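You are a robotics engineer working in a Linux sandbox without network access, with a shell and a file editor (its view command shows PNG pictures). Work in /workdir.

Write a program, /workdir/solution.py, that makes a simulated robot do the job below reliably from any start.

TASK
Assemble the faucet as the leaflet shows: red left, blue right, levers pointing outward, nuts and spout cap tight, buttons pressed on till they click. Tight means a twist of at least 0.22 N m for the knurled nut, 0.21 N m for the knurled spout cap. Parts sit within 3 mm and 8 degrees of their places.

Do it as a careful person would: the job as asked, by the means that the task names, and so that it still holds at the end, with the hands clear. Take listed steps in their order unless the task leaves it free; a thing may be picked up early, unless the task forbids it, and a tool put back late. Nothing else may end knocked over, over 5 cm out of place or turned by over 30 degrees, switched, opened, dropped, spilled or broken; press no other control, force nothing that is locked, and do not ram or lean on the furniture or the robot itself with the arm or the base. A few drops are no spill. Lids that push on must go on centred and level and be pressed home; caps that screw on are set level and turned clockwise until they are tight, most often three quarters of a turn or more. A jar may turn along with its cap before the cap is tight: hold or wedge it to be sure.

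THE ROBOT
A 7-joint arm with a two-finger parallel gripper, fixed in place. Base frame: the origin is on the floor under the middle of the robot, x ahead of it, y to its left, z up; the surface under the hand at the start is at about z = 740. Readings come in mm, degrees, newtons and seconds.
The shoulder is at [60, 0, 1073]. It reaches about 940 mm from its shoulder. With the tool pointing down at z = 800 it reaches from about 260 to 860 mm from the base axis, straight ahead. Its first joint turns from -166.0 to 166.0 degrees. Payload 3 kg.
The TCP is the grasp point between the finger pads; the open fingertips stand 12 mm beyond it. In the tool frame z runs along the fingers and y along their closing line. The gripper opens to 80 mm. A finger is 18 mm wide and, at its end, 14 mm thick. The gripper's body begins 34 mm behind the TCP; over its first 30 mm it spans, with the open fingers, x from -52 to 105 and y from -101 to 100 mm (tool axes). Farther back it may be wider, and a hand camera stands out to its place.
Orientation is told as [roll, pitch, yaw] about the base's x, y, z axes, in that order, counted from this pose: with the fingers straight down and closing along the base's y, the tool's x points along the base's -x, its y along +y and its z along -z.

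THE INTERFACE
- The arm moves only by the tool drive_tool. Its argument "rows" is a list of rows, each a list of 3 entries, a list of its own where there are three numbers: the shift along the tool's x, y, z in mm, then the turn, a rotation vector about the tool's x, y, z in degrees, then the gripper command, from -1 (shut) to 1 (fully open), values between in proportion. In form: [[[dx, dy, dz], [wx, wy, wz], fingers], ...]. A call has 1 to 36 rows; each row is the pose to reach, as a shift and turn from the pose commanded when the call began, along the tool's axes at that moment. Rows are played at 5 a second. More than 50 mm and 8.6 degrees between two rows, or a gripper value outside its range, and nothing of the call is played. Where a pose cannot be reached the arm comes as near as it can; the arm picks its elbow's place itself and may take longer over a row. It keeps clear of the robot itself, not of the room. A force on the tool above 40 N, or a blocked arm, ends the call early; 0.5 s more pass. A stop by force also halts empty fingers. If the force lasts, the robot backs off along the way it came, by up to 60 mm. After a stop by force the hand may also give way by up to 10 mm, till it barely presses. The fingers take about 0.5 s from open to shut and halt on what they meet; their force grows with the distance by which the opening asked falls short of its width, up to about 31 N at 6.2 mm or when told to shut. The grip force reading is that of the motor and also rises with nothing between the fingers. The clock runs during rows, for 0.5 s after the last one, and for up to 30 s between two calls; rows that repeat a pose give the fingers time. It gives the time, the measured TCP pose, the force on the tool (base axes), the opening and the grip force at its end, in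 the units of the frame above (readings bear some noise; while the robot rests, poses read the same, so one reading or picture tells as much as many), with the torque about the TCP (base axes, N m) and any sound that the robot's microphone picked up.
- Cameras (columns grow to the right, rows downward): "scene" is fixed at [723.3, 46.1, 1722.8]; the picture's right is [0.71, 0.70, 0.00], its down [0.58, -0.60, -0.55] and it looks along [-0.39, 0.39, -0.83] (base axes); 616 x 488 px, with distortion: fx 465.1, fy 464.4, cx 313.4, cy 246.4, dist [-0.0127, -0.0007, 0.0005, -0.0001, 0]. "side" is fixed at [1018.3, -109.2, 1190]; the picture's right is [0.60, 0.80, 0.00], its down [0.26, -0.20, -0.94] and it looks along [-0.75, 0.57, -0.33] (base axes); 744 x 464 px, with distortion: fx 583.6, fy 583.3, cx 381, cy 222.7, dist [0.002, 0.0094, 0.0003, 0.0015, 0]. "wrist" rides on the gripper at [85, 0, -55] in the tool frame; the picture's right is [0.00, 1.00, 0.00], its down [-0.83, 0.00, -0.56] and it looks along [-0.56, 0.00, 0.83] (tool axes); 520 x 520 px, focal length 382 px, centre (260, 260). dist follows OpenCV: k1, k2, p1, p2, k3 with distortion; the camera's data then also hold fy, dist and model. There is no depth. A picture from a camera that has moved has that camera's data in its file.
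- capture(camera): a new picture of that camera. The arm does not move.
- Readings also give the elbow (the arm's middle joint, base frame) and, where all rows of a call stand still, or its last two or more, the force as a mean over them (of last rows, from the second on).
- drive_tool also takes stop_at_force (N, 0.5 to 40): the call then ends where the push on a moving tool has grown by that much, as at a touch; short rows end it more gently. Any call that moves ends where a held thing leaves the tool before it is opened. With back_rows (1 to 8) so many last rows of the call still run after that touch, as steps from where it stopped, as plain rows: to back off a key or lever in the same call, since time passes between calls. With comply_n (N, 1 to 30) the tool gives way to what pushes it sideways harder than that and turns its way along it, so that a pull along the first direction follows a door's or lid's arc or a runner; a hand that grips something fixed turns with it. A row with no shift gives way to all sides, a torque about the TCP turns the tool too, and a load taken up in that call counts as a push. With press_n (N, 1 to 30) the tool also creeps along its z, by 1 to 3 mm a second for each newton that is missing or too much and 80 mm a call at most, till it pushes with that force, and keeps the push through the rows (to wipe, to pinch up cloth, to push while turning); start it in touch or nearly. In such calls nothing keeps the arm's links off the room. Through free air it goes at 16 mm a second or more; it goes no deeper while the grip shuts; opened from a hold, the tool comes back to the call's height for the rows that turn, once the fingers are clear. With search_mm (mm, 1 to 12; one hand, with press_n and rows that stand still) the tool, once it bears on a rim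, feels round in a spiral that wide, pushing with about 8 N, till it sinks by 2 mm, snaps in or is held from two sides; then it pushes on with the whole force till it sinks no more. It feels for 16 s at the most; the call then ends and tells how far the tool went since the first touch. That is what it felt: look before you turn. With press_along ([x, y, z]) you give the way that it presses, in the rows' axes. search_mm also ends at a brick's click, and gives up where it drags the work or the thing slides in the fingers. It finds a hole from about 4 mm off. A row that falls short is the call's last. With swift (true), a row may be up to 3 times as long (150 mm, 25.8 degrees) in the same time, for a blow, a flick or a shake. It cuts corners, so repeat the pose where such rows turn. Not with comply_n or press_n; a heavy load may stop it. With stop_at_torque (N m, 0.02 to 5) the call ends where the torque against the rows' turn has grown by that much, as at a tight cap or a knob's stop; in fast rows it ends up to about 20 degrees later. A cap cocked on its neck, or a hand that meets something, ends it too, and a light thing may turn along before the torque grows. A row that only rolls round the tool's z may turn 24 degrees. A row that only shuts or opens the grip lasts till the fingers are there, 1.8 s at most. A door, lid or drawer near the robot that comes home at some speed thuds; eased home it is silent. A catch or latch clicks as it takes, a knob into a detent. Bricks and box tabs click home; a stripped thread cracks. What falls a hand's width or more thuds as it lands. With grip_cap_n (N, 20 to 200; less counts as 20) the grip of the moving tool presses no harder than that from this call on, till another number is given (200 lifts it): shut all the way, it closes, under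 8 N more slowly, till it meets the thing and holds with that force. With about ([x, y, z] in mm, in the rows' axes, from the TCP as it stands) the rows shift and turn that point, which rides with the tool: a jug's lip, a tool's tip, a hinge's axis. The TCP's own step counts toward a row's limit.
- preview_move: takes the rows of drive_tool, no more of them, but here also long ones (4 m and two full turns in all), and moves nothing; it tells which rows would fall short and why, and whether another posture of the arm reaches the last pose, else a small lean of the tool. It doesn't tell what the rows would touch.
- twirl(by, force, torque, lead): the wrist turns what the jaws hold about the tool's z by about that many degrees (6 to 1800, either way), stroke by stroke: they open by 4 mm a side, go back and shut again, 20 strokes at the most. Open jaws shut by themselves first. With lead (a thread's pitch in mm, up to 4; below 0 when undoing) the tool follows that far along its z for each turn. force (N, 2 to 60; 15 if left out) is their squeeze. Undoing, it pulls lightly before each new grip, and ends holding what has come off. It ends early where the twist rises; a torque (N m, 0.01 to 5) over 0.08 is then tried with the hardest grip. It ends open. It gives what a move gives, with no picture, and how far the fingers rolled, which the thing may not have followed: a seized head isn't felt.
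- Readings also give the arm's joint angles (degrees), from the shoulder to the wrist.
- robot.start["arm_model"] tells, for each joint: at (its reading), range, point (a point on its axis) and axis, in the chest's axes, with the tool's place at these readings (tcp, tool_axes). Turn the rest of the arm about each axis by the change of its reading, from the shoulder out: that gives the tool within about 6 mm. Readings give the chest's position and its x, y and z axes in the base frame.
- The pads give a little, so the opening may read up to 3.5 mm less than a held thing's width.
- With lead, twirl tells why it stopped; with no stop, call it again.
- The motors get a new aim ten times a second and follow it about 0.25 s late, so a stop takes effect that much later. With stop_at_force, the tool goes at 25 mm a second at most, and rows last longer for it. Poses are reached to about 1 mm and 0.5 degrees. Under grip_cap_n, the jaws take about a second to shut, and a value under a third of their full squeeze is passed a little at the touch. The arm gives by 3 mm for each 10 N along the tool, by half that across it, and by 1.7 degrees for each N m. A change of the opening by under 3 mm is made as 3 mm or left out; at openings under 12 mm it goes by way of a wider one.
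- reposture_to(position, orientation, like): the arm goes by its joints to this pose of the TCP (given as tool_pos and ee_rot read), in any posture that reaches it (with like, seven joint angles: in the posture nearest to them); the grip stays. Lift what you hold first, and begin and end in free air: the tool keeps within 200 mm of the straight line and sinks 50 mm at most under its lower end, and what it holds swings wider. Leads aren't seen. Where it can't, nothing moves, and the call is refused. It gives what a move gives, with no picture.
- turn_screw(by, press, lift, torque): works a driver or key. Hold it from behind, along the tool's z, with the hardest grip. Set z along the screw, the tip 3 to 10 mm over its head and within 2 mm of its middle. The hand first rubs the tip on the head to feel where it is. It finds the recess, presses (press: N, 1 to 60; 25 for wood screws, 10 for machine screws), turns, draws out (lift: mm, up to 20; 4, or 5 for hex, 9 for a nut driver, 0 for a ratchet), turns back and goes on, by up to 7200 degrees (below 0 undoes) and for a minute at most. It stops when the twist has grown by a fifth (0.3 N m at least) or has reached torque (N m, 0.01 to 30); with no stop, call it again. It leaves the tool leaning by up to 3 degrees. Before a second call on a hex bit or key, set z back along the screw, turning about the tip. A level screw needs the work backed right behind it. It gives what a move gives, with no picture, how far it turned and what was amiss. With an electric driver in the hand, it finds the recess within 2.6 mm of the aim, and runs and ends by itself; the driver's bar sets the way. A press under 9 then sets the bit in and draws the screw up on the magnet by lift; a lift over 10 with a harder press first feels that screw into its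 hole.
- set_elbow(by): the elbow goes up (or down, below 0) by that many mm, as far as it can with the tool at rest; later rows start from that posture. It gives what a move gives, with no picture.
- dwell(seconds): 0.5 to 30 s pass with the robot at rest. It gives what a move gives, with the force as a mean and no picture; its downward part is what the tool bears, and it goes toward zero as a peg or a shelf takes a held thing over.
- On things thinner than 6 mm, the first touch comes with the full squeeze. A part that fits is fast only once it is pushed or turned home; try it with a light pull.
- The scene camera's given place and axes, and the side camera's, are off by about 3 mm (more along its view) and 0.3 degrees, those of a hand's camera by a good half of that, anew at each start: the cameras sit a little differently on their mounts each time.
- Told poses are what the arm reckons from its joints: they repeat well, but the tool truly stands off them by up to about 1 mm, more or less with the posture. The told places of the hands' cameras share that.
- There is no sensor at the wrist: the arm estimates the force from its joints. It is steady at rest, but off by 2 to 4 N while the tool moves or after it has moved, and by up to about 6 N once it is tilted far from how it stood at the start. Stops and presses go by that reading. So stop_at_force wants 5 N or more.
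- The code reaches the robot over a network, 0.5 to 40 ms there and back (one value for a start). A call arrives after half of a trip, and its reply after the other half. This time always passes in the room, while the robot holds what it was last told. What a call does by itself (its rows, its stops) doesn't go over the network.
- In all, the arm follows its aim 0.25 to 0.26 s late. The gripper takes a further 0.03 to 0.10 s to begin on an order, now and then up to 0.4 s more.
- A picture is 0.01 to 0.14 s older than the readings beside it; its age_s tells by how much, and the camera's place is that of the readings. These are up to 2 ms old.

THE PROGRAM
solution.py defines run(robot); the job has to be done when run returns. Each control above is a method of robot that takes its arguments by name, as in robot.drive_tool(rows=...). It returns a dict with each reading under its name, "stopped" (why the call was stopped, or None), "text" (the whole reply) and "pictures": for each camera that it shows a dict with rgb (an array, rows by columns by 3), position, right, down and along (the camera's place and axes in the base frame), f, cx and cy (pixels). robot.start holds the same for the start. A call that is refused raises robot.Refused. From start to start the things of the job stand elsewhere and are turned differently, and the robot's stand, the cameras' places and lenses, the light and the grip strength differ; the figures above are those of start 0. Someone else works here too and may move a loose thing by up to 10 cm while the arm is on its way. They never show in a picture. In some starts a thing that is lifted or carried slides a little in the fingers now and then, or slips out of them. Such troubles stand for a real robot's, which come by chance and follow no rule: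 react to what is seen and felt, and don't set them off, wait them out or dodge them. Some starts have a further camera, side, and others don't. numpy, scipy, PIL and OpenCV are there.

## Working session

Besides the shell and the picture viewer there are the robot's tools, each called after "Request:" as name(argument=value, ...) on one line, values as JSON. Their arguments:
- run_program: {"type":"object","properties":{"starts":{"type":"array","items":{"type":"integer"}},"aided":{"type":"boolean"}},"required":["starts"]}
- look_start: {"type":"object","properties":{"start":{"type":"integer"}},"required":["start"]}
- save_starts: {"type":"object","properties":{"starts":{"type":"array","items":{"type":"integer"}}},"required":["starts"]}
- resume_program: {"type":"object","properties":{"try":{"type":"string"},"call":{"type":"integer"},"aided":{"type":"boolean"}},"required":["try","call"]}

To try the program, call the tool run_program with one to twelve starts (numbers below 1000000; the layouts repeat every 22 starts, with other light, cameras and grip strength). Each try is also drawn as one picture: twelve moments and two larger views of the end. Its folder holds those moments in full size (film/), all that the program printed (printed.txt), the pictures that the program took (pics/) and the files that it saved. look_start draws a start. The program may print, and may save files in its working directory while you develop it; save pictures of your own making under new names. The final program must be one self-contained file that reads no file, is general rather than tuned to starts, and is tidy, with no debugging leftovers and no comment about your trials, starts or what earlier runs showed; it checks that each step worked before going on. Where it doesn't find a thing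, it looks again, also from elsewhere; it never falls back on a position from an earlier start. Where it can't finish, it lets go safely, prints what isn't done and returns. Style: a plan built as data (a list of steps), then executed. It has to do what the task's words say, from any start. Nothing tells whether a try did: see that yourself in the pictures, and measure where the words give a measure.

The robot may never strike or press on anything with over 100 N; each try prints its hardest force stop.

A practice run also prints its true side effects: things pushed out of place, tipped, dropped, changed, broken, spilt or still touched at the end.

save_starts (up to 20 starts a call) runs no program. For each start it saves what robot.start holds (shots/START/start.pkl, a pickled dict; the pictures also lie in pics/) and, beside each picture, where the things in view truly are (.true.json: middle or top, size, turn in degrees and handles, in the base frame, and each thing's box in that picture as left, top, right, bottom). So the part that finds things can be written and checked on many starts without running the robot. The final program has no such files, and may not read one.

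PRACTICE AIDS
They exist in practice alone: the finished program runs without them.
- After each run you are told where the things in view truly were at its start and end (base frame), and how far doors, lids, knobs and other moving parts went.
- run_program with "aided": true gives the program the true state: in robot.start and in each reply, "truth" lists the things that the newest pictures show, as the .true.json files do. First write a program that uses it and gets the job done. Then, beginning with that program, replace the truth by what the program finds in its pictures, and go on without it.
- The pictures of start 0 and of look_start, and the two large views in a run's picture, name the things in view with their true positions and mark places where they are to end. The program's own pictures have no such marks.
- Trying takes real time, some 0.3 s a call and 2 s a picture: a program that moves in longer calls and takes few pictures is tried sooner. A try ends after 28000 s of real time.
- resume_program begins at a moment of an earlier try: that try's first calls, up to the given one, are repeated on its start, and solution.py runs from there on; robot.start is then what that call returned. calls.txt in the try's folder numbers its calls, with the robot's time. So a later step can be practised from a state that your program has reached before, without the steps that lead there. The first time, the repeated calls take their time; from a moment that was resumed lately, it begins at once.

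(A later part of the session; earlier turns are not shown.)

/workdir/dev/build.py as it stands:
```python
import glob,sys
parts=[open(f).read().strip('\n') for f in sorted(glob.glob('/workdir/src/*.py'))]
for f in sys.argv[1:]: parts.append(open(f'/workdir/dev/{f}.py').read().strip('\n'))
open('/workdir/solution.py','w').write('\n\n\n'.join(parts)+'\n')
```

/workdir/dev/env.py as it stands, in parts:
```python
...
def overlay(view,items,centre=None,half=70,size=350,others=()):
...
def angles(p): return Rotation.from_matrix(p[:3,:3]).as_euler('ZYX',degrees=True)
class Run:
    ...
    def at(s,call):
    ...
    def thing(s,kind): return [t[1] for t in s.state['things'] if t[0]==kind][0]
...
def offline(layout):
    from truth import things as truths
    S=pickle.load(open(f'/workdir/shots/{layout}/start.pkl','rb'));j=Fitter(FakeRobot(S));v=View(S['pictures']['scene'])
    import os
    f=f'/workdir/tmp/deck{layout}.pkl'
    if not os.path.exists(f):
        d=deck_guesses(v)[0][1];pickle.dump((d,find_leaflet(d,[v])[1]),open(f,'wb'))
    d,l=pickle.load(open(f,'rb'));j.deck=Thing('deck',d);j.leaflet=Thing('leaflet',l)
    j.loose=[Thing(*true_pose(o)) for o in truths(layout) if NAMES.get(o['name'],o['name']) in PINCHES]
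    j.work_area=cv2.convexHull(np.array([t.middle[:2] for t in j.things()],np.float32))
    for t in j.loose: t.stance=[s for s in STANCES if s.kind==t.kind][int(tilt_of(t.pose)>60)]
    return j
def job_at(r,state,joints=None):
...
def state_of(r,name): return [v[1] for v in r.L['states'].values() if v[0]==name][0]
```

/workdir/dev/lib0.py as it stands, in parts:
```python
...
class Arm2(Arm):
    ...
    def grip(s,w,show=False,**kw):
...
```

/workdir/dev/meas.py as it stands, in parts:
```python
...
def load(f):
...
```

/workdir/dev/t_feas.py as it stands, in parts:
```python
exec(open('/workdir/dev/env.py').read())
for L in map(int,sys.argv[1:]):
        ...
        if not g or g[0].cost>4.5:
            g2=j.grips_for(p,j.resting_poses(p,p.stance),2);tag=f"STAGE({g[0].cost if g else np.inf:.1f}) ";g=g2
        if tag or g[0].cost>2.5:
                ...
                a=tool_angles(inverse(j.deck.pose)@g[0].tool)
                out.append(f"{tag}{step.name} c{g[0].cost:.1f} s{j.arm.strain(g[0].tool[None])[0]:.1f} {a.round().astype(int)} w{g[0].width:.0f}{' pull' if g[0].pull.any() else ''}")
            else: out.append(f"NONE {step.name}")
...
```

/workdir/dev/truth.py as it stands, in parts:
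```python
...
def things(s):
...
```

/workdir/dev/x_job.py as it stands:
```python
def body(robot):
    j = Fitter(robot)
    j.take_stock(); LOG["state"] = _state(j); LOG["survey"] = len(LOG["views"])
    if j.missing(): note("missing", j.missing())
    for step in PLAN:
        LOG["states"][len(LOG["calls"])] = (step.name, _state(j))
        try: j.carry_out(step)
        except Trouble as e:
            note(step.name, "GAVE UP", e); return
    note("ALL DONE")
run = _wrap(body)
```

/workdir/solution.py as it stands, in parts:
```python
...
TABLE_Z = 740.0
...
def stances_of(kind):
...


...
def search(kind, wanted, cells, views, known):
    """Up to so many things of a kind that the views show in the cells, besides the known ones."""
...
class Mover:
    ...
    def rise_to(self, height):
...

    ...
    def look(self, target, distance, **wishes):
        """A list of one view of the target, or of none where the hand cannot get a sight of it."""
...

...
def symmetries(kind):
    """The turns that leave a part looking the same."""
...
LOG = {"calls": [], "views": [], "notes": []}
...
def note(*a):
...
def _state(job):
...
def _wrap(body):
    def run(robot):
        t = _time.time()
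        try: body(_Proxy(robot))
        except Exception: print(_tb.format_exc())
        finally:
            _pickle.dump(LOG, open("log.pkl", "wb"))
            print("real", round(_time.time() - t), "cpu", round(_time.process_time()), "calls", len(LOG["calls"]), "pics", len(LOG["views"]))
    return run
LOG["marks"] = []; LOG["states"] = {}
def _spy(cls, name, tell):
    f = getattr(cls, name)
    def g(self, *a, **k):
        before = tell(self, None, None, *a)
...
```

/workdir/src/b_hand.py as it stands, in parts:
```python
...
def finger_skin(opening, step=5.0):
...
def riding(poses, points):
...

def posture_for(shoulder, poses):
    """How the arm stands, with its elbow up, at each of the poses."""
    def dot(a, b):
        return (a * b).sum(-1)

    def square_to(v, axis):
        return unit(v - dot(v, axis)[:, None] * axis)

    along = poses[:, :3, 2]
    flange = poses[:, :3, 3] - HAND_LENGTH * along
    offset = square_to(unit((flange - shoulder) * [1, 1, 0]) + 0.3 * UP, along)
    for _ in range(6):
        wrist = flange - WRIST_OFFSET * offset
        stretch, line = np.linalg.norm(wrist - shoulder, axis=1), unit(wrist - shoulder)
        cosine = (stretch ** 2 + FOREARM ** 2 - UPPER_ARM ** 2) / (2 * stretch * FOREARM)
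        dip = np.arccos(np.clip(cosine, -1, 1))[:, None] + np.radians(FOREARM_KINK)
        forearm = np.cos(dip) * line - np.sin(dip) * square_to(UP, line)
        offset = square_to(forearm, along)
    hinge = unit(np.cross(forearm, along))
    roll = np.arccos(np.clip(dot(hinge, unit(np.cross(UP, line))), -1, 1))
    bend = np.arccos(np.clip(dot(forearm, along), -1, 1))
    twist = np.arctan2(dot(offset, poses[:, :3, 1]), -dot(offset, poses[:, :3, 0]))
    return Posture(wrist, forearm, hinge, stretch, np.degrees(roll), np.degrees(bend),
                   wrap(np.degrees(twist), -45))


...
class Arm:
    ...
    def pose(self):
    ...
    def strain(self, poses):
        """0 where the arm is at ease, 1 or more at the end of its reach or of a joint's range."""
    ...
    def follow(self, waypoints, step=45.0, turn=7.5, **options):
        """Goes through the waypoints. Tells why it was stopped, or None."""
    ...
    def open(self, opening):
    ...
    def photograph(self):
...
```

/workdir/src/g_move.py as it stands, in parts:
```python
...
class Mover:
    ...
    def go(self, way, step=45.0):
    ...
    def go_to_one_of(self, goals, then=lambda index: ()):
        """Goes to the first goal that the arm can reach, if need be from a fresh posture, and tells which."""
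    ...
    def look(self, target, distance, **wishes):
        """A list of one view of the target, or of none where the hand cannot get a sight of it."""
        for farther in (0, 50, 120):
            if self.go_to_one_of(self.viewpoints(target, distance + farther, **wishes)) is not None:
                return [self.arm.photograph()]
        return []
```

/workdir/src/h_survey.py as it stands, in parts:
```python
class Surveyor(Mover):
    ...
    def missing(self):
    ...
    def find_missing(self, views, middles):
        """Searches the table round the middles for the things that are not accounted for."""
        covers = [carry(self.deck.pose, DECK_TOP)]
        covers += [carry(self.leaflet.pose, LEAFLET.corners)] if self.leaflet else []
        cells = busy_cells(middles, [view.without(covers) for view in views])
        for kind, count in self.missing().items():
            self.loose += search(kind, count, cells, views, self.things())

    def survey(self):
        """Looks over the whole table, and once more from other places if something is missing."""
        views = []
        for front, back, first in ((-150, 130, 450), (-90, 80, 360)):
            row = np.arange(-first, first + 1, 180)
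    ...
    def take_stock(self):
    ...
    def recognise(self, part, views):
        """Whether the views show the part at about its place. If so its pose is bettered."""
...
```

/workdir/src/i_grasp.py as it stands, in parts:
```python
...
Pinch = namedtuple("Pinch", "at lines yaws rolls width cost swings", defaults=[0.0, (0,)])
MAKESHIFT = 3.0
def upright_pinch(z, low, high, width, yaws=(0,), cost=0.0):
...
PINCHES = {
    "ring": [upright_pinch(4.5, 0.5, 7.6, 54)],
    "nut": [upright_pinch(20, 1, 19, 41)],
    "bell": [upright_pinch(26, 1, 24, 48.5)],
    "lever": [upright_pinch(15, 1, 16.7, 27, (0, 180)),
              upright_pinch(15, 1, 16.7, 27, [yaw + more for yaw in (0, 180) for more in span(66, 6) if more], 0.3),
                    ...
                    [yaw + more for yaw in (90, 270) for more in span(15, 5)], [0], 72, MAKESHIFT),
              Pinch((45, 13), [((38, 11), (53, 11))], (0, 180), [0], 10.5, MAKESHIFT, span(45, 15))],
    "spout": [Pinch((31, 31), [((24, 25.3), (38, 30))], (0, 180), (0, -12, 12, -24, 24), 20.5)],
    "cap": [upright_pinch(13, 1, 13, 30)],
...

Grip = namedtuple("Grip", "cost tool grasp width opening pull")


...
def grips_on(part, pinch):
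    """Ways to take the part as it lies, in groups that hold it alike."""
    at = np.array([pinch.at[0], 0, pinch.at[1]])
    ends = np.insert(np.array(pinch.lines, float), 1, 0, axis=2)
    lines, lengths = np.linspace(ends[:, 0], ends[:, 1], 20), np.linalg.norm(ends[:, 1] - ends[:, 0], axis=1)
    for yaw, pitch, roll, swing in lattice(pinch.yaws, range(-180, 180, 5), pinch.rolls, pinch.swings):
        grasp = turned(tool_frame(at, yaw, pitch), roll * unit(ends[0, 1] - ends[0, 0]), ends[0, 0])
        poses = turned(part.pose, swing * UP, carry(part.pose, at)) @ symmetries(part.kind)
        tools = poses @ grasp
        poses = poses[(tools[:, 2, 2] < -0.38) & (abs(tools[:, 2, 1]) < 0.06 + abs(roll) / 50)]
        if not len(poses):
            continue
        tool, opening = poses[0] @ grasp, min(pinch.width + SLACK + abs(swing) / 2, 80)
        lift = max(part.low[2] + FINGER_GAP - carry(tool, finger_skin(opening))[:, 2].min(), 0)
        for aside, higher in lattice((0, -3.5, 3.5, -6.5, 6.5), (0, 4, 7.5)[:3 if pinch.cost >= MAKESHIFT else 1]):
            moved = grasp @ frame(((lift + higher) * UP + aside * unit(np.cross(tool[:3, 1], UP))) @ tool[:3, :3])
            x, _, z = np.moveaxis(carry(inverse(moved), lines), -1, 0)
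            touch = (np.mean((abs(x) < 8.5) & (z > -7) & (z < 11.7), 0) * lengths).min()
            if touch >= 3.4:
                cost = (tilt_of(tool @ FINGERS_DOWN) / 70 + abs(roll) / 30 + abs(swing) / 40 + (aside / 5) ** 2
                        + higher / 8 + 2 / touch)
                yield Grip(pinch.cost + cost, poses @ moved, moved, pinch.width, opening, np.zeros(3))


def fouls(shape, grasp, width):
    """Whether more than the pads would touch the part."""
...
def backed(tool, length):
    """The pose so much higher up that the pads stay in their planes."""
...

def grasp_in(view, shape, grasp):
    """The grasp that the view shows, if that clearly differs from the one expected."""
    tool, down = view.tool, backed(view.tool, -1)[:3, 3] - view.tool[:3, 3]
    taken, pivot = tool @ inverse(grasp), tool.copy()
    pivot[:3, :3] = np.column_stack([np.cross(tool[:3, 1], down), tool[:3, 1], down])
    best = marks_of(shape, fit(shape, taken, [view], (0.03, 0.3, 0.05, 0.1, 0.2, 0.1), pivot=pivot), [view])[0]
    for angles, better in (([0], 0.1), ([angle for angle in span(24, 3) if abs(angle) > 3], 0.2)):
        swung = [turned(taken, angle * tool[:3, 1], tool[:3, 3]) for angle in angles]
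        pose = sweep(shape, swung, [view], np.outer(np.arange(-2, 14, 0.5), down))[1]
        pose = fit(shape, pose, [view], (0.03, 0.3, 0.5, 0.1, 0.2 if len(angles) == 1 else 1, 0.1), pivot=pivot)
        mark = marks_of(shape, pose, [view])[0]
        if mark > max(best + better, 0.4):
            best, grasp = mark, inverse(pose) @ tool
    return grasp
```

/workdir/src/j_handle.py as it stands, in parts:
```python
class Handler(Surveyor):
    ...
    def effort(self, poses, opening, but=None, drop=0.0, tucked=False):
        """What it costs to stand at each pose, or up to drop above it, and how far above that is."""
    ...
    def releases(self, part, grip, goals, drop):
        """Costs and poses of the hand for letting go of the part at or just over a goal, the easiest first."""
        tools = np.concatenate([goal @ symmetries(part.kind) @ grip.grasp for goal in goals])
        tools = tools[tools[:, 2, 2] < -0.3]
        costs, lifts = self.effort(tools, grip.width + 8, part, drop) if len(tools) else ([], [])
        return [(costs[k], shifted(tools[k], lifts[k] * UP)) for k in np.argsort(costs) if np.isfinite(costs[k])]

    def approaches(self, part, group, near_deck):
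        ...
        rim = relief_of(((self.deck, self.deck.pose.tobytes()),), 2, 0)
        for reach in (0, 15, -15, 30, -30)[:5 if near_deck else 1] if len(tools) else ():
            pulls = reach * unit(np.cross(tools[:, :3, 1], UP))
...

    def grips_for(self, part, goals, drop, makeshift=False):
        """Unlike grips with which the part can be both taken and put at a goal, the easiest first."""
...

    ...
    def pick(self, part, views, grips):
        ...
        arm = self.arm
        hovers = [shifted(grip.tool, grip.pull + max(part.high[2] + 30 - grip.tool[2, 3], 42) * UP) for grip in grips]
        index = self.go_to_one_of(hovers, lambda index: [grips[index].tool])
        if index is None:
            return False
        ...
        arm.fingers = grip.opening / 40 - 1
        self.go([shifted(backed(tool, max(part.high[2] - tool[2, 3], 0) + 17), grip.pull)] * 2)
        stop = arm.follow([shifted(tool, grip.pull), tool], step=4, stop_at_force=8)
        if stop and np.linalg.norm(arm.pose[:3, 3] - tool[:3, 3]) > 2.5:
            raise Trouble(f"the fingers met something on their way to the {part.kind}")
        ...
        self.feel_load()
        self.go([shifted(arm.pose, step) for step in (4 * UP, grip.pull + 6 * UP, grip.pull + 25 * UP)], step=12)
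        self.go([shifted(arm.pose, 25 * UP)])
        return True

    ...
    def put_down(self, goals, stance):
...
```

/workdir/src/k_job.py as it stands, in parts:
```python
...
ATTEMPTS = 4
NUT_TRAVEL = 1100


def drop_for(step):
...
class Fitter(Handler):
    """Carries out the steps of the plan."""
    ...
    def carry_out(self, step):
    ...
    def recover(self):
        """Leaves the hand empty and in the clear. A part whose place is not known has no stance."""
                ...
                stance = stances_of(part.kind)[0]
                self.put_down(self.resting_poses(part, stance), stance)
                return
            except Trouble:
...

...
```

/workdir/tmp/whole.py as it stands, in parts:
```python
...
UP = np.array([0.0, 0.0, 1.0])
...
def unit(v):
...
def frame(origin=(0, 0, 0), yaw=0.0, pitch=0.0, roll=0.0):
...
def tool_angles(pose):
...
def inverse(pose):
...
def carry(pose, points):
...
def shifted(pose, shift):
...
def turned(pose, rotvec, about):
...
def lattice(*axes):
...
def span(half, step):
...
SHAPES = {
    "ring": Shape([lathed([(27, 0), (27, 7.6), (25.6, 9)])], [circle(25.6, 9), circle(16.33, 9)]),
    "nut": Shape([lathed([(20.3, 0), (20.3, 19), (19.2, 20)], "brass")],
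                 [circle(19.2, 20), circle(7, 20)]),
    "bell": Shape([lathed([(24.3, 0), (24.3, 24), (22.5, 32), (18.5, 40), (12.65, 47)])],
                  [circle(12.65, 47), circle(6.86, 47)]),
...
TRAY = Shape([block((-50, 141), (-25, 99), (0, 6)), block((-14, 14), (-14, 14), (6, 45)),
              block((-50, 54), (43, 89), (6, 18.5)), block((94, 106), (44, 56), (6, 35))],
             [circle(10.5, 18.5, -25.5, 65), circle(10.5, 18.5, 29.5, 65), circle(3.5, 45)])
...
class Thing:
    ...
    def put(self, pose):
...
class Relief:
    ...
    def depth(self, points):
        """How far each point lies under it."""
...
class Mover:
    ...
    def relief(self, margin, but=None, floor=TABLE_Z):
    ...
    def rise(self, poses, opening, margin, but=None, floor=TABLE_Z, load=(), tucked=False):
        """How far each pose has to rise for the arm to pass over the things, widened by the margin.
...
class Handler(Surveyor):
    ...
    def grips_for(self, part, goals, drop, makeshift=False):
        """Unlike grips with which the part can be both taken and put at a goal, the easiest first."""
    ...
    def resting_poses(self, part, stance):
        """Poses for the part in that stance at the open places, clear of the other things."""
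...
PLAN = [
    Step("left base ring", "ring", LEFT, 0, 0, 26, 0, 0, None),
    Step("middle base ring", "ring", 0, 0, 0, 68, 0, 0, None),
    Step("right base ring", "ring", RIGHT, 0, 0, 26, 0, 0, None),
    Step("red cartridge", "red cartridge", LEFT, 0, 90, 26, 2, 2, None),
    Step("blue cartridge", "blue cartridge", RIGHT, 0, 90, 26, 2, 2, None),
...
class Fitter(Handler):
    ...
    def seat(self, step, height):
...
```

```bash
cd /workdir/dev; export OMP_NUM_THREADS=1; cat > q.py <<'E'
from env import *
ims=[]
for name,step,kind in (('017_start14',PLAN[13],'spout'),('017_start16',PLAN[9],'lever')):
    r=Run(name)
    m=[m for m in r.L['marks'] if m[0]=='recognise'][-1]
    v=r.at(m[1]);ims.append(overlay(v,[(SHAPES[kind],m[4])],None,260,520))
    S=pickle.load(open(f'/workdir/shots/{r.start}/start.pkl','rb'))
    ims.append(cv2.resize(np.asarray(S['pictures']['scene']['rgb'])[...,::-1],(656,520)))
cv2.imwrite('../tmp/a.png',np.vstack([np.hstack(ims[:2]),np.hstack(ims[2:])]))
E
python3 q.py
```

```text
(no output)
```

View /workdir/tmp/a.png

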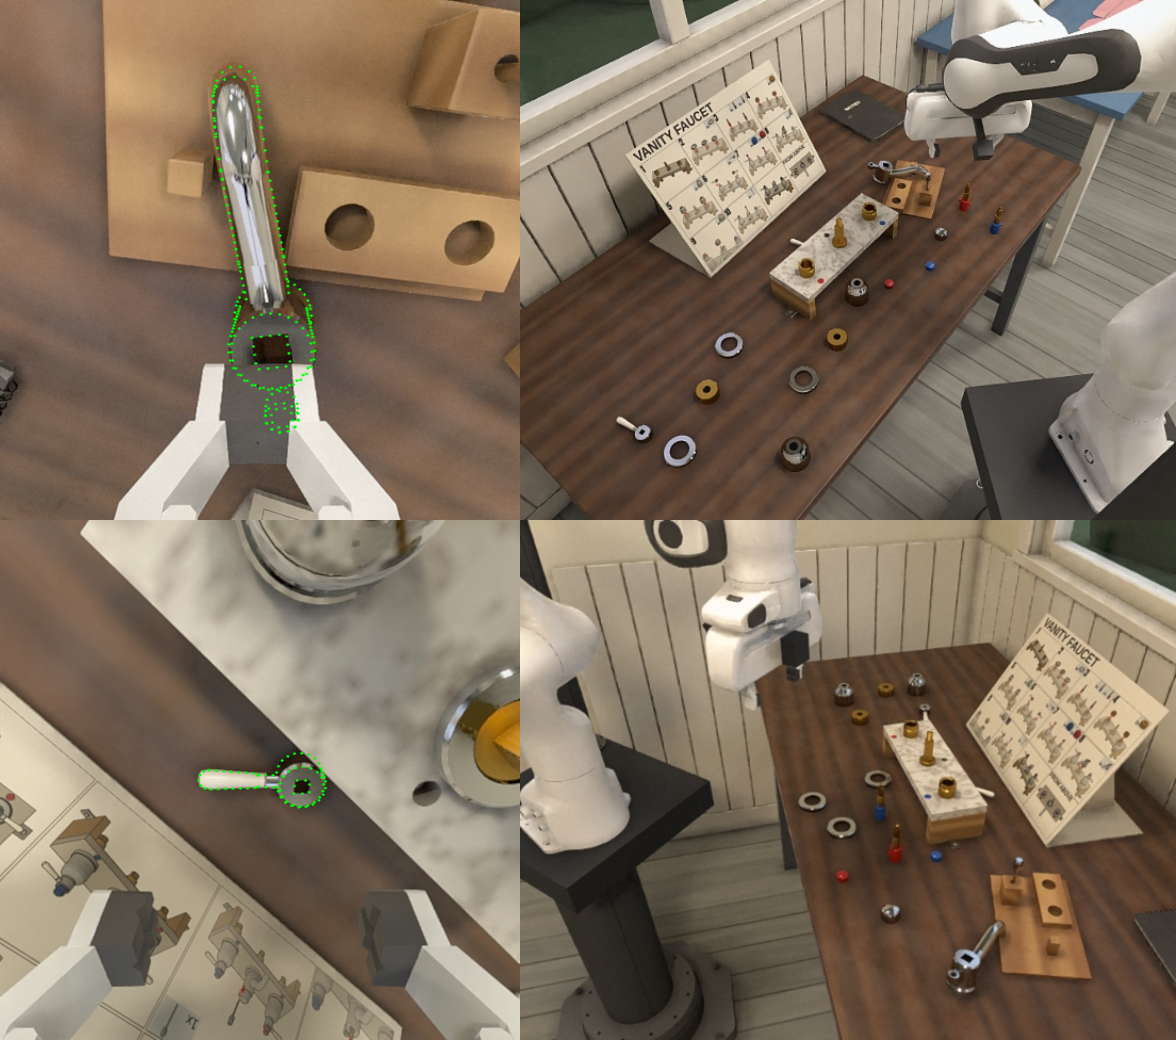

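```bash
cd /workdir; python3 - <<'E'
import re
p='src/i_grasp.py';s=open(p).read()
s=s.replace('''    "spout": [Pinch((31, 31), [((24, 25.3), (38, 30))], (0, 180), (0, -12, 12, -24, 24), 20.5)],''','''    "spout": [Pinch((31, 31), [((24, 25.3), (38, 30))], (0, 180), (0, -12, 12, -24, 24), 20.5),
              upright_pinch(37, 6, 44, 37, (0, 180), 0.8)],''')
open(p,'w').write(s)
E
cd dev; export OMP_NUM_THREADS=1; cat > q.py <<'E'
from env import *
for name,step,kind in (('017_start14',PLAN[13],'spout'),('017_start16',PLAN[9],'lever')):
    r=Run(name);j=job_at(r,state_of(r,step.name));D=inverse(j.deck.pose)
    m=[m for m in r.L['marks'] if m[0]=='recognise'][-1]
    t=min([t for t in j.loose if t.kind==kind],key=lambda t:np.linalg.norm(t.pose-m[4]));t.put(m[4])
    goals=j.resting_poses(t,t.stance);t0=time.time()
    if kind=='spout': goals=[j.seat(step,step.rest)]
    print(len(goals),[(round(x.cost,1),x.width,tool_angles(D@x.tool).round(),(D@x.tool)[:3,3].round(),x.pull.round(),posture_for(j.arm.shoulder,shifted(x.tool,x.pull)[None]).stretch) for x in j.grips_for(t,goals[:16],2.0,True)],time.time()-t0)
    if kind=='lever':
        print('shoulder',carry(D,j.arm.shoulder),'leaflet',(D@j.leaflet.pose)[:3,3],angles(D@j.leaflet.pose),'lever',(D@t.pose)[:3,3],angles(D@t.pose))
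        for pinch in PINCHES[kind]:
            out=[]
            for g in grips_on(t,pinch):
                P=g.tool;rel=j.relief(3,t);F=riding(P,finger_skin(round(g.opening)))[0]
                ri=j.rise(P,g.opening,3,t,tucked=True)[0];st=posture_for(j.arm.shoulder,P).stretch[0]
                if ri<=3 and st<740: out.append((round(g.cost+3*j.arm.strain(P)[0],1),tool_angles(D@P[0]).round(),(D@P[0])[:3,3].round(),round(st),round(j.arm.strain(P)[0],2),round(ri,1),fouls(t.shape,g.grasp,g.width),g.opening))
            print(pinch.width,len(out))
            for o in sorted(out,key=lambda o:o[0])[:6]: print('  ',o)
E
python3 q.py
```

```text
1 [(np.float64(9.3), 37, array([129.,  27.,   1.]), array([282.,  95., -35.]), array([ 0.,  0., -0.]), array([719.18]))] 1.9062049388885498
24 [(np.float64(9.4), 10.5, array([88., 10., -0.]), array([ 48., 110., -53.]), array([11., 10., -0.]), array([729.65])), (np.float64(9.7), 10.5, array([73., 10., -0.]), array([ 47., 110., -53.]), array([13.,  7., -0.]), array([729.39]))] 7.168576955795288
shoulder [ -57.21 -642.46  261.  ] leaflet [ -3.12 171.68 -72.1 ] [-3.04  0.    0.  ] lever [ 15.47  82.26 -71.99] [43.27  0.    0.  ]
27 0
27 0
72 0
10.5 47
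   (np.float64(8.6), array([73., 10., -0.]), array([ 47., 110., -53.]), 715, np.float64(1.17), np.float64(-1.0), False, np.float64(37.5))
   (np.float64(8.7), array([73., 10., -0.]), array([ 47., 110., -50.]), 714, np.float64(1.05), np.float64(-4.5), False, np.float64(37.5))
   (np.float64(9.0), array([88., 10., -0.]), array([ 48., 110., -57.]), 715, np.float64(1.34), np.float64(1.2), False, np.float64(45.0))
   (np.float64(9.0), array([88., 10., -0.]), array([ 48., 107., -57.]), 712, np.float64(0.94), np.float64(1.2), False, np.float64(45.0))
   (np.float64(9.1), array([88., 10., -0.]), array([ 48., 110., -53.]), 715, np.float64(1.21), np.float64(-2.8), False, np.float64(45.0))
   (np.float64(9.2), array([88.,  5., -0.]), array([ 48., 120., -51.]), 706, np.float64(0.71), np.float64(2.2), False, np.float64(45.0))
```

```bash
cd /workdir/dev; export OMP_NUM_THREADS=1; cat truth.py; cat > q.py <<'E'
from env import *
for name in ('017_start14','017_start16','017_start11'):
    r=Run(name);t=r.thing('tray');print(name,t[:3,3],angles(t),carry(t,TRAY.middle))
    from truth import things
    print([o for o in things(r.start) if o['name'] in('parts board','lift rod')])
for L in range(22):
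    print(L,[ (o['name'][:5]) for o in things(L) if o['name'] in('parts board','lift rod')],len(things(L)),end=' | ')
E
python3 q.py; nproc
```

```text
import json,pickle,numpy as np
def things(s):
    T={}
    for c in ['scene','wrist','side']:
        try: t=json.load(open(f'/workdir/shots/{s}/pics/000_{c}.true.json'))['things']
        except FileNotFoundError: continue
        for o in t: T[(o['name'],tuple(o['centre']))]=o
    return list(T.values())
017_start14 [653.28 191.45 739.74] [-22.41   0.     0.  ] [709.45 208.31 762.24]
[{'name': 'lift rod', 'centre': [654.0, 192.0, 790.0], 'size': [14.0, 14.0, 88.0], 'yaw': -23.0, 'tilt': 2, 'foot_top_z': [746.0, 834.0], 'box': [452, 340, 464, 373]}]
017_start16 [795.33 222.18 740.1 ] [-64.36   0.     0.  ] [848.38 197.17 762.6 ]
[{'name': 'lift rod', 'centre': [796.0, 221.0, 790.0], 'size': [14.0, 14.0, 88.0], 'yaw': -64.0, 'tilt': 2, 'foot_top_z': [746.0, 834.0], 'box': [459, 192, 465, 216]}]
017_start11 [ 532.5  -297.67  740.53] [-109.05    0.      0.  ] [ 552.62 -352.75  763.03]
[{'name': 'lift rod', 'centre': [533.0, -299.0, 790.0], 'size': [14.0, 14.0, 88.0], 'yaw': -109.0, 'tilt': 2, 'foot_top_z': [746.0, 834.0], 'box': [522, 278, 533, 311]}]
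0 ['lift '] 16 | 1 ['lift '] 16 | 2 ['lift '] 16 | 3 ['lift '] 16 | 4 ['lift '] 16 | 5 ['lift '] 16 | 6 ['lift '] 16 | 7 ['lift '] 16 | 8 ['lift '] 16 | 9 ['lift '] 16 | 10 ['lift '] 16 | 11 ['lift '] 16 | 12 ['lift '] 16 | 13 ['lift '] 16 | 14 ['lift '] 16 | 15 ['lift '] 16 | 16 ['lift '] 16 | 17 ['lift '] 16 | 18 ['lift '] 16 | 19 ['lift '] 16 | 20 ['lift '] 16 | 21 ['lift '] 16 | 1
```

```bash
cd /workdir; python3 - <<'E'
def sub(p,a,b):
    s=open(p).read(); assert s.count(a)==1,(p,a,s.count(a)); open(p,'w').write(s.replace(a,b))
g='src/i_grasp.py'
sub(g,'''              upright_pinch(37, 6, 44, 37, (0, 180), 0.8)],''','''              Pinch((0, 37), [((0, 6), (0, 44))], (0, 180), span(45, 15), 37, 0.8)],''')
sub(g,'''              Pinch((45, 13), [((38, 11), (53, 11))], (0, 180), [0], 10.5, MAKESHIFT, span(45, 15))],''',
'''              Pinch((45, 13), [((38, 11), (53, 11))], (0, 180), [0], 10.5, MAKESHIFT, span(45, 15)),
              Pinch((33, 13), [((28, 11), (41, 11))], (0, 180), [0], 9.5, MAKESHIFT, span(45, 15))],''')
sub(g,'''Grip = namedtuple("Grip", "cost tool grasp width opening pull")
''','''# Ways to leave with a part: a rise, then a pull along the hand's heading together with a change of its lean.
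EXITS = [(0, 0, 0), *[(0, pull, 0) for pull in (15, -15, 30, -30)], *lattice([24], (12, -12), (10, -10))]

Grip = namedtuple("Grip", "cost tool grasp width opening exit", defaults=[EXITS[0]])
''')
sub(g,'''yield Grip(pinch.cost + cost, poses @ moved, moved, pinch.width, opening, np.zeros(3))''','''yield Grip(pinch.cost + cost, poses @ moved, moved, pinch.width, opening)''')
sub(g,'''def grasp_in(view''','''def way_out(tool, rise, pull, lean):
    """The poses of an exit; from the last one the way up is free."""
    raised, heading = shifted(tool, rise * UP), unit(np.cross(tool[:3, 1], UP))
    return np.array([shifted(turned(raised, share * lean * tool[:3, 1], raised[:3, 3]), share * pull * heading)
                     for share in (0, 0.5, 1)])


def grasp_in(view''')
h='src/j_handle.py'
s=open(h).read()
a=s.index('        for reach in (0, 15');b=s.index('    def grips_for')
s=s[:a]+'''        exits = [way for way in EXITS if part.high[2] + way[0] < self.deck.pose[2, 3] - 20] if near_deck else []
        for way in (exits or EXITS[:1]) if len(tools) else ():
            costs = self.effort(tools, group.opening, part, tucked=any(way))[0] + abs(way[1]) / 50 + way[0] / 80
            costs += abs(posture_for(self.arm.shoulder, tools).twist - self.arm.reading["joint angles"][6]) / 600
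            paths = np.array([way_out(tool, *way) for tool in tools])
            if near_deck:
                costs += 3 * np.maximum(self.arm.strain(paths[:, -1]) - self.arm.strain(tools), 0)
                costs[rim.depth(riding(paths[:, -1], load)).max(1) > 0] = np.inf
            for k in [k for k in np.argsort(costs) if np.isfinite(costs[k])][:4]:
                if not any(way) or (self.rise(paths[k, -1:], group.opening, 1)[0] <= 0 and
                                    self.rise(paths[k, 1:], group.opening, 1, tucked=True).max() <= 0):
                    yield group._replace(cost=group.cost + costs[k], tool=tools[k], exit=way)

'''+s[b:]
open(h,'w').write(s)
sub(h,'''        hovers = [shifted(grip.tool, grip.pull + max(part.high[2] + 30 - grip.tool[2, 3], 42) * UP) for grip in grips]
        index = self.go_to_one_of(hovers, lambda index: [grips[index].tool])
''','''        ways = [[*way_out(grip.tool, *grip.exit)[::-1], grip.tool] for grip in grips]
        hovers = [shifted(way[0], max(part.high[2] + 30 - way[0][2, 3], 42) * UP) for way in ways]
        index = self.go_to_one_of(hovers, lambda index: ways[index])
''')
sub(h,'''        self.go([shifted(backed(tool, max(part.high[2] - tool[2, 3], 0) + 17), grip.pull)] * 2)
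        stop = arm.follow([shifted(tool, grip.pull), tool], step=4, stop_at_force=8)
''','''        raised, _, outer = way_out(tool, *grip.exit)
        self.go([backed(outer, max(part.high[2] - outer[2, 3], 0) + 17)] * 2)
        stop = arm.follow([outer, raised, tool], step=4, stop_at_force=8)
''')
sub(h,'''        self.go([shifted(arm.pose, step) for step in (4 * UP, grip.pull + 6 * UP, grip.pull + 25 * UP)], step=12)
''','''        raised, _, outer = way_out(shifted(arm.pose, 4 * UP), *grip.exit)
        self.go([raised, outer, shifted(outer, 21 * UP)], step=12)
''')
m='src/g_move.py'
sub(m,'''                return [self.arm.photograph()]''','''                if self.arm.opening < 78:
                    self.arm.open(80)
                return [self.arm.photograph()]''')
e='dev/env.py'
sub(e,'''    j.work_area=cv2''','''    rod=[o for o in truths(layout) if o['name']=='lift rod'][0]
    tray=Thing('tray',frame((*rod['centre'][:2],740),rod['yaw']));j.loose.append(tray)
    j.work_area=cv2''')
sub('dev/t_feas.py',"g2=j.grips_for(p,j.resting_poses(p,p.stance),2)","g2=j.grips_for(p,j.resting_poses(p,p.stance)[:16],2,True)")
sub('dev/t_feas.py',"{' pull' if g[0].pull.any() else ''}"," st{posture_for(j.arm.shoulder,g[0].tool[None]).stretch[0]:.0f}{' '+str(g[0].exit) if any(g[0].exit) else ''}")
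E
cd dev; export OMP_NUM_THREADS=1; unset OMP_NUM_THREADS; nproc; export OMP_NUM_THREADS=1; (python3 t_feas.py 0 1 2 3 4 5 6 7 8 9 10 > ../tmp/f1.txt 2>&1 &) ; sleep 1; python3 t_feas.py 11 12 13 14 15 16 17 18 19 20 21 > ../tmp/f2.txt 2>&1; sleep 15; cat ../tmp/f1.txt ../tmp/f2.txt
```

```text
2
0 11 red cartridge c2.7 s0.0 [98  5  0] w12 st584 | left lever c2.5 s0.5 [18  0  0] w27 st699 | spout c3.3 s0.0 [51 -8 -9] w37 st636
1 9 right lever c4.0 s0.6 [-112   40    0] w27 st704
2 8 
3 10 
4 11 red button c2.8 s0.8 [ 81 -15   0] w19 st537 | spout c3.2 s0.1 [171   8  -9] w37 st672
5 20 STAGE(5.5) left bell cover c5.1 s1.4 [-77  35   0] w48 st714
6 9 
7 8 
8 11 left lever c3.8 s0.2 [62 10  0] w27 st684
9 10 left bell cover c3.6 s0.8 [100 -15   0] w48 st520
10 9 left base ring c2.9 s0.4 [-150   45    0] w54 st364 | right bell cover c2.8 s0.6 [84 -5  0] w48 st467
11 8 
12 8 middle base ring c4.0 s0.8 [107 -25   0] w54 st705 | left lever c3.1 s0.3 [-137   45    0] w27 st497
13 10 
14 28 left bell cover c3.3 s0.6 [ 92 -15   0] w48 st548 | STAGE(5.6) left lever c2.5 s0.3 [-93 -25   0] w27 st677
15 9 
16 34 left base ring c4.1 s0.8 [-102   20    0] w54 st573 | STAGE(inf) left lever c8.8 s0.8 [88 10  0] w10 st709 [ 24.  12. -10.]
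17 35 STAGE(inf) left lever c12.0 s2.3 [-89  25   0] w72 st470 [ 24.  12. -10.]
18 15 left nut c2.7 s0.2 [-150   30    0] w41 st430
19 9 right base ring c2.6 s0.6 [140 -25   0] w54 st698
20 23 STAGE(6.3) left base ring c6.3 s1.3 [-88  20   0] w54 st547 (0, 15, 0)
21 9 spout c2.6 s0.1 [ 67 -14  24] w20 st671
```

```bash
cd /workdir; cat > dev/sub.py <<'E'
def sub(p,a,b):
    p='/workdir/'+p;s=open(p).read(); assert s.count(a)==1,(p,a,s.count(a)); open(p,'w').write(s.replace(a,b))
def cut(p,a,b,new):
    p='/workdir/'+p;s=open(p).read(); assert s.count(a)==1,(p,a,s.count(a)); i=s.index(a);j=s.index(b,i) if b else len(s); open(p,'w').write(s[:i]+new+s[j:])
E
cd dev; python3 - <<'E'
from sub import *
sub('src/j_handle.py','''        tools = np.concatenate([goal @ symmetries(part.kind) @ grip.grasp for goal in goals])
''','''        tools = np.reshape([goal @ symmetries(part.kind) @ grip.grasp for goal in goals], (-1, 4, 4))
''')
sub('src/h_survey.py','''            self.loose += search(kind, count, cells, views, self.things())
''','''            self.loose += search(kind, count, cells, views, self.things())
        for tray in [thing for thing in self.loose if thing.kind == "tray" and "rod" in self.missing()]:
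            rod = Thing("rod", tray.pose @ frame(6 * UP), stances_of("rod")[0])
            if self.recognise(rod, self.look(rod.middle + 20 * UP, 200, liked=30)):
                self.loose.append(rod)
''')
sub('src/k_job.py','''                self.put_down(self.resting_poses(part, stance), stance)
''','''                self.put_down(self.resting_poses(part, stance), stance)
''')
open('/workdir/src/l_run.py','w').write('''def run(robot):
    fitter, steps = Fitter(robot), list(PLAN)
    try:
        fitter.take_stock()
        while steps:
            fitter.carry_out(steps[0])
            print(f"{steps.pop(0).name}: done")
    except (Trouble, robot.Refused) as trouble:
        print(f"Stopped: {trouble}. Not done: {', '.join(step.name for step in steps)}.")
        fitter.recover()
    fitter.rise_to(CLEAR_HEIGHT)
''')
sub('src/k_job.py','NUT_TRAVEL = 1100\n','NUT_TRAVEL = 1100\nCLEAR_HEIGHT = TABLE_Z + 300\n')
open('/workdir/dev/x_job.py','w').write('''def _stock(self, before, r):
    if before is None: return 1
    LOG["state"] = _state(self); LOG["survey"] = len(LOG["views"])
    if self.missing(): note("missing", self.missing())
_spy(Surveyor, "take_stock", _stock)
def _step(self, before, r, step):
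    if before is None:
        LOG["states"][len(LOG["calls"])] = (step.name, _state(self)); return 1
    if step is PLAN[-1]: note("ALL DONE")
_spy(Fitter, "carry_out", _step)
_print = print
def print(*a):
    if not str(a[0]).endswith(": done"): _print(*a)
run = _wrap(run)
''')
E
cd /workdir; python3 dev/build.py tail x_job; python3 -c "import ast;ast.parse(open('/workdir/solution.py').read())"; grep -n "note(" src/*.py
```

```text
(no output)
```

Request:
run_program(starts=[14,16,17,20], aided=true)

```text
start 14: the program ran to its end; ended at 1836 s after 1162 calls; force stops 0; side effects: none; picture: runs/018_start14/film.png
truly, at the start (base frame, mm): base ring middle [212.0, 509.0, 744.0], turned -46.0 degrees; base ring middle [303.0, 647.0, 744.0], turned -102.0 degrees; base ring middle [102.0, 724.0, 744.0], turned -20.0 degrees; red cartridge middle [626.0, 104.0, 780.0], turned -43.0 degrees; bell cover middle [393.0, 388.0, 763.0], turned 166.0 degrees; lever handle middle [543.0, 486.0, 749.0], turned 59.0 degrees; blue cartridge middle [543.0, 52.0, 780.0], turned 2.0 degrees; bell cover middle [70.0, 531.0, 763.0], turned 140.0 degrees; lever handle middle [150.0, 806.0, 749.0], turned 55.0 degrees; spout middle [746.0, 241.0, 767.0], turned -6.0 degrees; lift rod middle [654.0, 192.0, 790.0], turned -23.0 degrees; knurled nut middle [288.0, 440.0, 750.0], turned -35.0 degrees; red button middle [415.0, 317.0, 746.0], turned -128.0 degrees; knurled nut middle [205.0, 682.0, 750.0], turned 104.0 degrees; blue button middle [454.0, 221.0, 746.0], turned 17.0 degrees; knurled spout cap middle [543.0, 177.0, 750.0], turned -71.0 degrees
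truly, at the end (base frame, mm): base ring middle [484.0, 414.0, 816.0], turned 160.0 degrees; base ring middle [412.0, 486.0, 816.0], turned -67.0 degrees; base ring middle [556.0, 341.0, 816.0], turned 145.0 degrees; red cartridge middle [413.0, 486.0, 854.0], turned -46.0 degrees; bell cover middle [413.0, 486.0, 844.0], turned -89.0 degrees; lever handle middle [396.0, 502.0, 877.0], turned 135.0 degrees; blue cartridge middle [557.0, 342.0, 854.0], turned -46.0 degrees; bell cover middle [556.0, 341.0, 844.0], turned -35.0 degrees; lever handle middle [573.0, 325.0, 877.0], turned -45.0 degrees; spout middle [457.0, 388.0, 853.0], turned -47.0 degrees; lift rod middle [654.0, 192.0, 790.0], turned -23.0 degrees; knurled nut middle [412.0, 486.0, 838.0], turned -160.0 degrees; red button middle [413.0, 486.0, 893.0], turned 168.0 degrees; knurled nut middle [556.0, 342.0, 838.0], turned 164.0 degrees; blue button middle [557.0, 342.0, 893.0], turned -88.0 degrees; knurled spout cap middle [484.0, 414.0, 877.0], turned 171.0 degrees
[133]   in hand ring [-0.5 -0.   2. ] [0. 0. 0.]
[358]   saw nut 0.0 [0. 0. 0.]
right nut: the nut is gone from under the hand
[364]   saw nut 0.0 [0. 0. 0.]
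[373]   hunted nut [-43. -31.   0.] tilt 0.0
   [391] drive: stopped in row 17: the held thing left the tool; the command heard=None pos=[372.0, 486.6, 927.3] op=0.0
right nut: the arm was stopped on its way: stopped in row 17: the held thing left the tool; the commanded pose is now the measured one
[455]   hunted nut [ -39.   34. -167.] tilt 0.0
[667]   saw lever 0.79 [-2.1 -2.7 -0. ]
[761]   seat red button [-0.9  2.  -1.9] [ 0.  -0.1 -0. ]
spout cap: the cap is not on its seat
[941]   hunted cap [-685.  212. -133.] tilt 0.0
[945]   saw cap 0.03 [0. 0. 0.]
[954]   hunted cap [-165.  -90.    0.] tilt 0.0
[958]   saw cap 0.14 [0. 0. 0.]
[967]   hunted cap [-38.  17.   0.] tilt 0.0
[971]   saw cap 0.0 [0. 0. 0.]
[981]   hunted cap [146. 168.   0.] tilt 0.0
spout cap: the cap is not where it seemed to be
[986]   saw cap 0.0 [0. 0. 0.]
[995]   hunted cap [-150. -144.   -0.] tilt 0.0
[999]   saw cap 0.09 [0. 0. 0.]
[1009]   hunted cap [ 153. -166.    0.] tilt 0.0
[1013]   saw cap 0.0 [0. 0. 0.]
[1069]   hunted cap [ 55. 218.  -0.] tilt 0.0
spout cap: the cap is not where it seemed to be
[1074]   saw cap 0.03 [0. 0. 0.]
[1083]   hunted cap [-165.  -90.    0.] tilt 0.0
[1087]   saw cap 0.08 [0. 0. 0.]
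[1096]   hunted cap [-154. -146.    0.] tilt 0.0
[1100]   saw cap 0.0 [0. 0. 0.]
[1159]   hunted cap [319. 237.  -0.] tilt 0.0
spout cap: the cap is not where it seemed to be
Stopped: 4 attempts failed. Not done: spout cap, lift rod.
real 1352 cpu 142 calls 1162 pics 171

start 16: the program ran to its end; ended at 1129 s after 672 calls; force stops 0; side effects: none; picture: runs/018_start16/film.png
truly, at the start (base frame, mm): base ring middle [474.0, 230.0, 744.0], turned 51.0 degrees; base ring middle [458.0, 394.0, 744.0], turned 13.0 degrees; base ring middle [385.0, 265.0, 744.0], turned -120.0 degrees; red cartridge middle [594.0, 212.0, 780.0], turned -23.0 degrees; bell cover middle [225.0, 640.0, 763.0], turned -128.0 degrees; lever handle middle [647.0, 460.0, 749.0], turned -2.0 degrees; blue cartridge middle [517.0, 297.0, 780.0], turned 55.0 degrees; bell cover middle [355.0, 781.0, 763.0], turned 42.0 degrees; lever handle middle [431.0, 676.0, 749.0], turned -61.0 degrees; spout middle [795.0, 81.0, 767.0], turned 171.0 degrees; lift rod middle [796.0, 221.0, 790.0], turned -64.0 degrees; knurled nut middle [305.0, 581.0, 750.0], turned -85.0 degrees; red button middle [540.0, 126.0, 746.0], turned 116.0 degrees; knurled nut middle [293.0, 733.0, 750.0], turned -172.0 degrees; blue button middle [655.0, 250.0, 746.0], turned 141.0 degrees; knurled spout cap middle [647.0, 96.0, 750.0], turned 144.0 degrees
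truly, at the end (base frame, mm): base ring middle [555.0, 413.0, 816.0], turned -54.0 degrees; base ring middle [483.0, 486.0, 816.0], turned 138.0 degrees; base ring middle [627.0, 341.0, 816.0], turned 166.0 degrees; red cartridge middle [483.0, 486.0, 854.0], turned 134.0 degrees; bell cover middle [484.0, 486.0, 844.0], turned -152.0 degrees; lever handle middle [646.0, 460.0, 749.0], turned -2.0 degrees; blue cartridge middle [627.0, 342.0, 854.0], turned 134.0 degrees; bell cover middle [627.0, 342.0, 844.0], turned 107.0 degrees; lever handle middle [431.0, 676.0, 749.0], turned -61.0 degrees; spout middle [795.0, 81.0, 767.0], turned 171.0 degrees; lift rod middle [796.0, 221.0, 790.0], turned -64.0 degrees; knurled nut middle [483.0, 486.0, 838.0], turned -163.0 degrees; red button middle [540.0, 126.0, 746.0], turned 116.0 degrees; knurled nut middle [627.0, 342.0, 838.0], turned 171.0 degrees; blue button middle [655.0, 250.0, 746.0], turned 141.0 degrees; knurled spout cap middle [647.0, 96.0, 750.0], turned 144.0 degrees
[210]   seat red cartridge [-1.  -1.9  2.9] [ 0.3  0.4 -3.2]
red cartridge: the red cartridge is 4 mm and 3 degrees off
[245]   seat blue cartridge [-0.6 -0.5  2.2] [ 1.2 -0.5  0. ]
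[249]   saw nut 0.0 [0. 0. 0.]
[257]   hunted nut [31. 73. -0.] tilt 0.0
left lever: the fingers met something on their way to the lever
left lever: the fingers met something on their way to the lever
left lever: the fingers met something on their way to the lever
left lever: the fingers met something on their way to the lever
Stopped: 4 attempts failed. Not done: left lever, right lever, red button, blue button, spout, spout cap, lift rod.
real 938 cpu 196 calls 672 pics 69

start 17: the program ran to its end; ended at 1423 s after 1005 calls; force stops 0; side effects: none; picture: runs/018_start17/film.png
truly, at the start (base frame, mm): base ring middle [365.0, 45.0, 744.0], turned 79.0 degrees; base ring middle [570.0, 80.0, 744.0], turned 138.0 degrees; base ring middle [366.0, 152.0, 744.0], turned -118.0 degrees; red cartridge middle [699.0, -223.0, 780.0], turned -153.0 degrees; bell cover middle [460.0, 165.0, 763.0], turned 85.0 degrees; lever handle middle [519.0, -109.0, 749.0], turned -99.0 degrees; blue cartridge middle [766.0, -419.0, 780.0], turned 76.0 degrees; bell cover middle [725.0, 42.0, 763.0], turned 15.0 degrees; lever handle middle [736.0, 172.0, 749.0], turned -20.0 degrees; spout middle [581.0, -535.0, 777.0], turned -88.0 degrees; lift rod middle [566.0, -437.0, 790.0], turned -88.0 degrees; knurled nut middle [356.0, -27.0, 750.0], turned -92.0 degrees; red button middle [346.0, -341.0, 746.0], turned 31.0 degrees; knurled nut middle [594.0, 236.0, 750.0], turned 6.0 degrees; blue button middle [439.0, -401.0, 746.0], turned 78.0 degrees; knurled spout cap middle [428.0, -583.0, 750.0], turned 63.0 degrees
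truly, at the end (base frame, mm): base ring middle [585.0, -150.0, 816.0], turned 40.0 degrees; base ring middle [585.0, -48.0, 816.0], turned -2.0 degrees; base ring middle [585.0, -252.0, 816.0], turned -179.0 degrees; red cartridge middle [585.0, -48.0, 854.0], turned -91.0 degrees; bell cover middle [585.0, -252.0, 844.0], turned 24.0 degrees; lever handle middle [585.0, -25.0, 877.0], turned 90.0 degrees; blue cartridge middle [585.0, -252.0, 854.0], turned -90.0 degrees; bell cover middle [585.0, -48.0, 844.0], turned 25.0 degrees; lever handle middle [584.0, -275.0, 877.0], turned -90.0 degrees; spout middle [639.0, -466.0, 771.0], turned -85.0 degrees; lift rod middle [563.0, -436.0, 790.0], turned -89.0 degrees; knurled nut middle [585.0, -48.0, 838.0], turned -99.0 degrees; red button middle [585.0, -48.0, 893.0], turned 11.0 degrees; knurled nut middle [585.0, -252.0, 838.0], turned -54.0 degrees; blue button middle [585.0, -252.0, 893.0], turned 19.0 degrees; knurled spout cap middle [428.0, -583.0, 750.0], turned 63.0 degrees
   [223] drive: stopped in row 8: it sank and bears again, or is held from t heard=None pos=[586.2, -252.3, 868.2] op=12.2
[231]   seat blue cartridge [-0.9  0.8  2. ] [-0.8 -0.3  0.4]
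[235]   seat blue cartridge [-0.8  1.8  3.5] [-0.7 -0.1  3.2]
blue cartridge: the blue cartridge is 4 mm and 3 degrees off
   [260] drive: stopped in row 8: it sank and bears again, or is held from t heard=None pos=[584.8, -253.0, 882.9] op=7.6
[557]   seat bell [ 1.9  1.3 -1.5] [ 0.9 -0.2 -0. ]
[613]   seat lever [ 2.  -0.9 -2.3] [ 0.6  0.1 -0.4]
   [636] drive: stopped in row 8: it sank and bears again, or is held from t heard=None pos=[583.9, -253.5, 883.2] op=26.4
[680]   seat red button [-2.   1.  -1.5] [-0.   0.1 -0. ]
[716]   seat blue button [-0.7  2.1 -2.1] [-0.2  0.3  0. ]
   [732] drive: stopped in row 7: the held thing left the tool; the commande heard=None pos=[608.6, -438.2, 888.3] op=0.0
spout: the arm was stopped on its way: stopped in row 7: the held thing left the tool; the commanded pose is now the measured one
spout: the spout was not found
spout: the spout was not found
spout: the spout was not found
Stopped: 4 attempts failed. Not done: spout, spout cap, lift rod.
real 1074 cpu 166 calls 1005 pics 149

start 20: the program ran to its end; ended at 1311 s after 820 calls; force stops 0; side effects: none; picture: runs/018_start20/film.png
truly, at the start (base frame, mm): base ring middle [174.0, 426.0, 744.0], turned 162.0 degrees; base ring middle [416.0, 389.0, 744.0], turned -42.0 degrees; base ring middle [264.0, 733.0, 744.0], turned 139.0 degrees; red cartridge middle [699.0, 361.0, 780.0], turned -141.0 degrees; bell cover middle [70.0, 533.0, 763.0], turned -10.0 degrees; lever handle middle [63.0, 640.0, 749.0], turned -145.0 degrees; blue cartridge middle [572.0, 13.0, 780.0], turned 86.0 degrees; bell cover middle [467.0, 570.0, 763.0], turned -74.0 degrees; lever handle middle [207.0, 515.0, 749.0], turned -11.0 degrees; spout middle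 [742.0, 148.0, 777.0], turned -45.0 degrees; lift rod middle [665.0, 210.0, 790.0], turned -45.0 degrees; knurled nut middle [337.0, 582.0, 750.0], turned 53.0 degrees; red button middle [452.0, 291.0, 746.0], turned 130.0 degrees; knurled nut middle [137.0, 602.0, 750.0], turned -69.0 degrees; blue button middle [438.0, 103.0, 746.0], turned 52.0 degrees; knurled spout cap middle [503.0, 128.0, 750.0], turned -123.0 degrees
truly, at the end (base frame, mm): base ring middle [484.0, 414.0, 816.0], turned 68.0 degrees; base ring middle [412.0, 486.0, 816.0], turned 83.0 degrees; base ring middle [556.0, 342.0, 816.0], turned -99.0 degrees; red cartridge middle [412.0, 486.0, 854.0], turned -45.0 degrees; bell cover middle [556.0, 342.0, 844.0], turned -106.0 degrees; lever handle middle [572.0, 325.0, 877.0], turned -45.0 degrees; blue cartridge middle [556.0, 341.0, 854.0], turned 135.0 degrees; bell cover middle [412.0, 486.0, 844.0], turned -139.0 degrees; lever handle middle [396.0, 502.0, 877.0], turned 135.0 degrees; spout middle [458.0, 388.0, 853.0], turned -45.0 degrees; lift rod middle [509.0, 439.0, 835.0], turned -65.0 degrees; knurled nut middle [412.0, 486.0, 838.0], turned -76.0 degrees; red button middle [412.0, 486.0, 893.0], turned 64.0 degrees; knurled nut middle [556.0, 342.0, 838.0], turned 148.0 degrees; blue button middle [556.0, 341.0, 893.0], turned 27.0 degrees; knurled spout cap middle [484.0, 414.0, 877.0], turned -179.0 degrees
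left base ring: there is no way to take the ring
   [149] drive: stopped in row 1: the held thing left the tool; the commande heard=None pos=[173.7, 426.5, 806.7] op=0.8
middle base ring: the arm was stopped on its way: stopped in row 1: the held thing left the tool; the commanded pose is now the measured one
[160]   hunted ring [ -0.   0. -51.] tilt 0.0
   [176] drive: stopped in row 1: the held thing left the tool; the commande heard=None pos=[172.7, 426.5, 812.8] op=0.0
middle base ring: the arm was stopped on its way: stopped in row 1: the held thing left the tool; the commanded pose is now the measured one
[187]   hunted ring [  0.   0. -57.] tilt 0.0
[551]   seat bell [-2.3 -0.4  0.8] [ 1.1  0.3 -0. ]
   [638] drive: stopped in row 8: it sank and bears again, or is held from t heard=None pos=[555.1, 342.4, 884.5] op=26.0
   [706] drive: stopped in row 8: it sank and bears again, or is held from t heard=snap pos=[556.7, 341.4, 904.2] op=17.5
[783]   seat cap [ 0.5 -2.2  1.8] [-0.1  0.   0. ]
[819] ALL DONE
real 985 cpu 91 calls 820 pics 96
```

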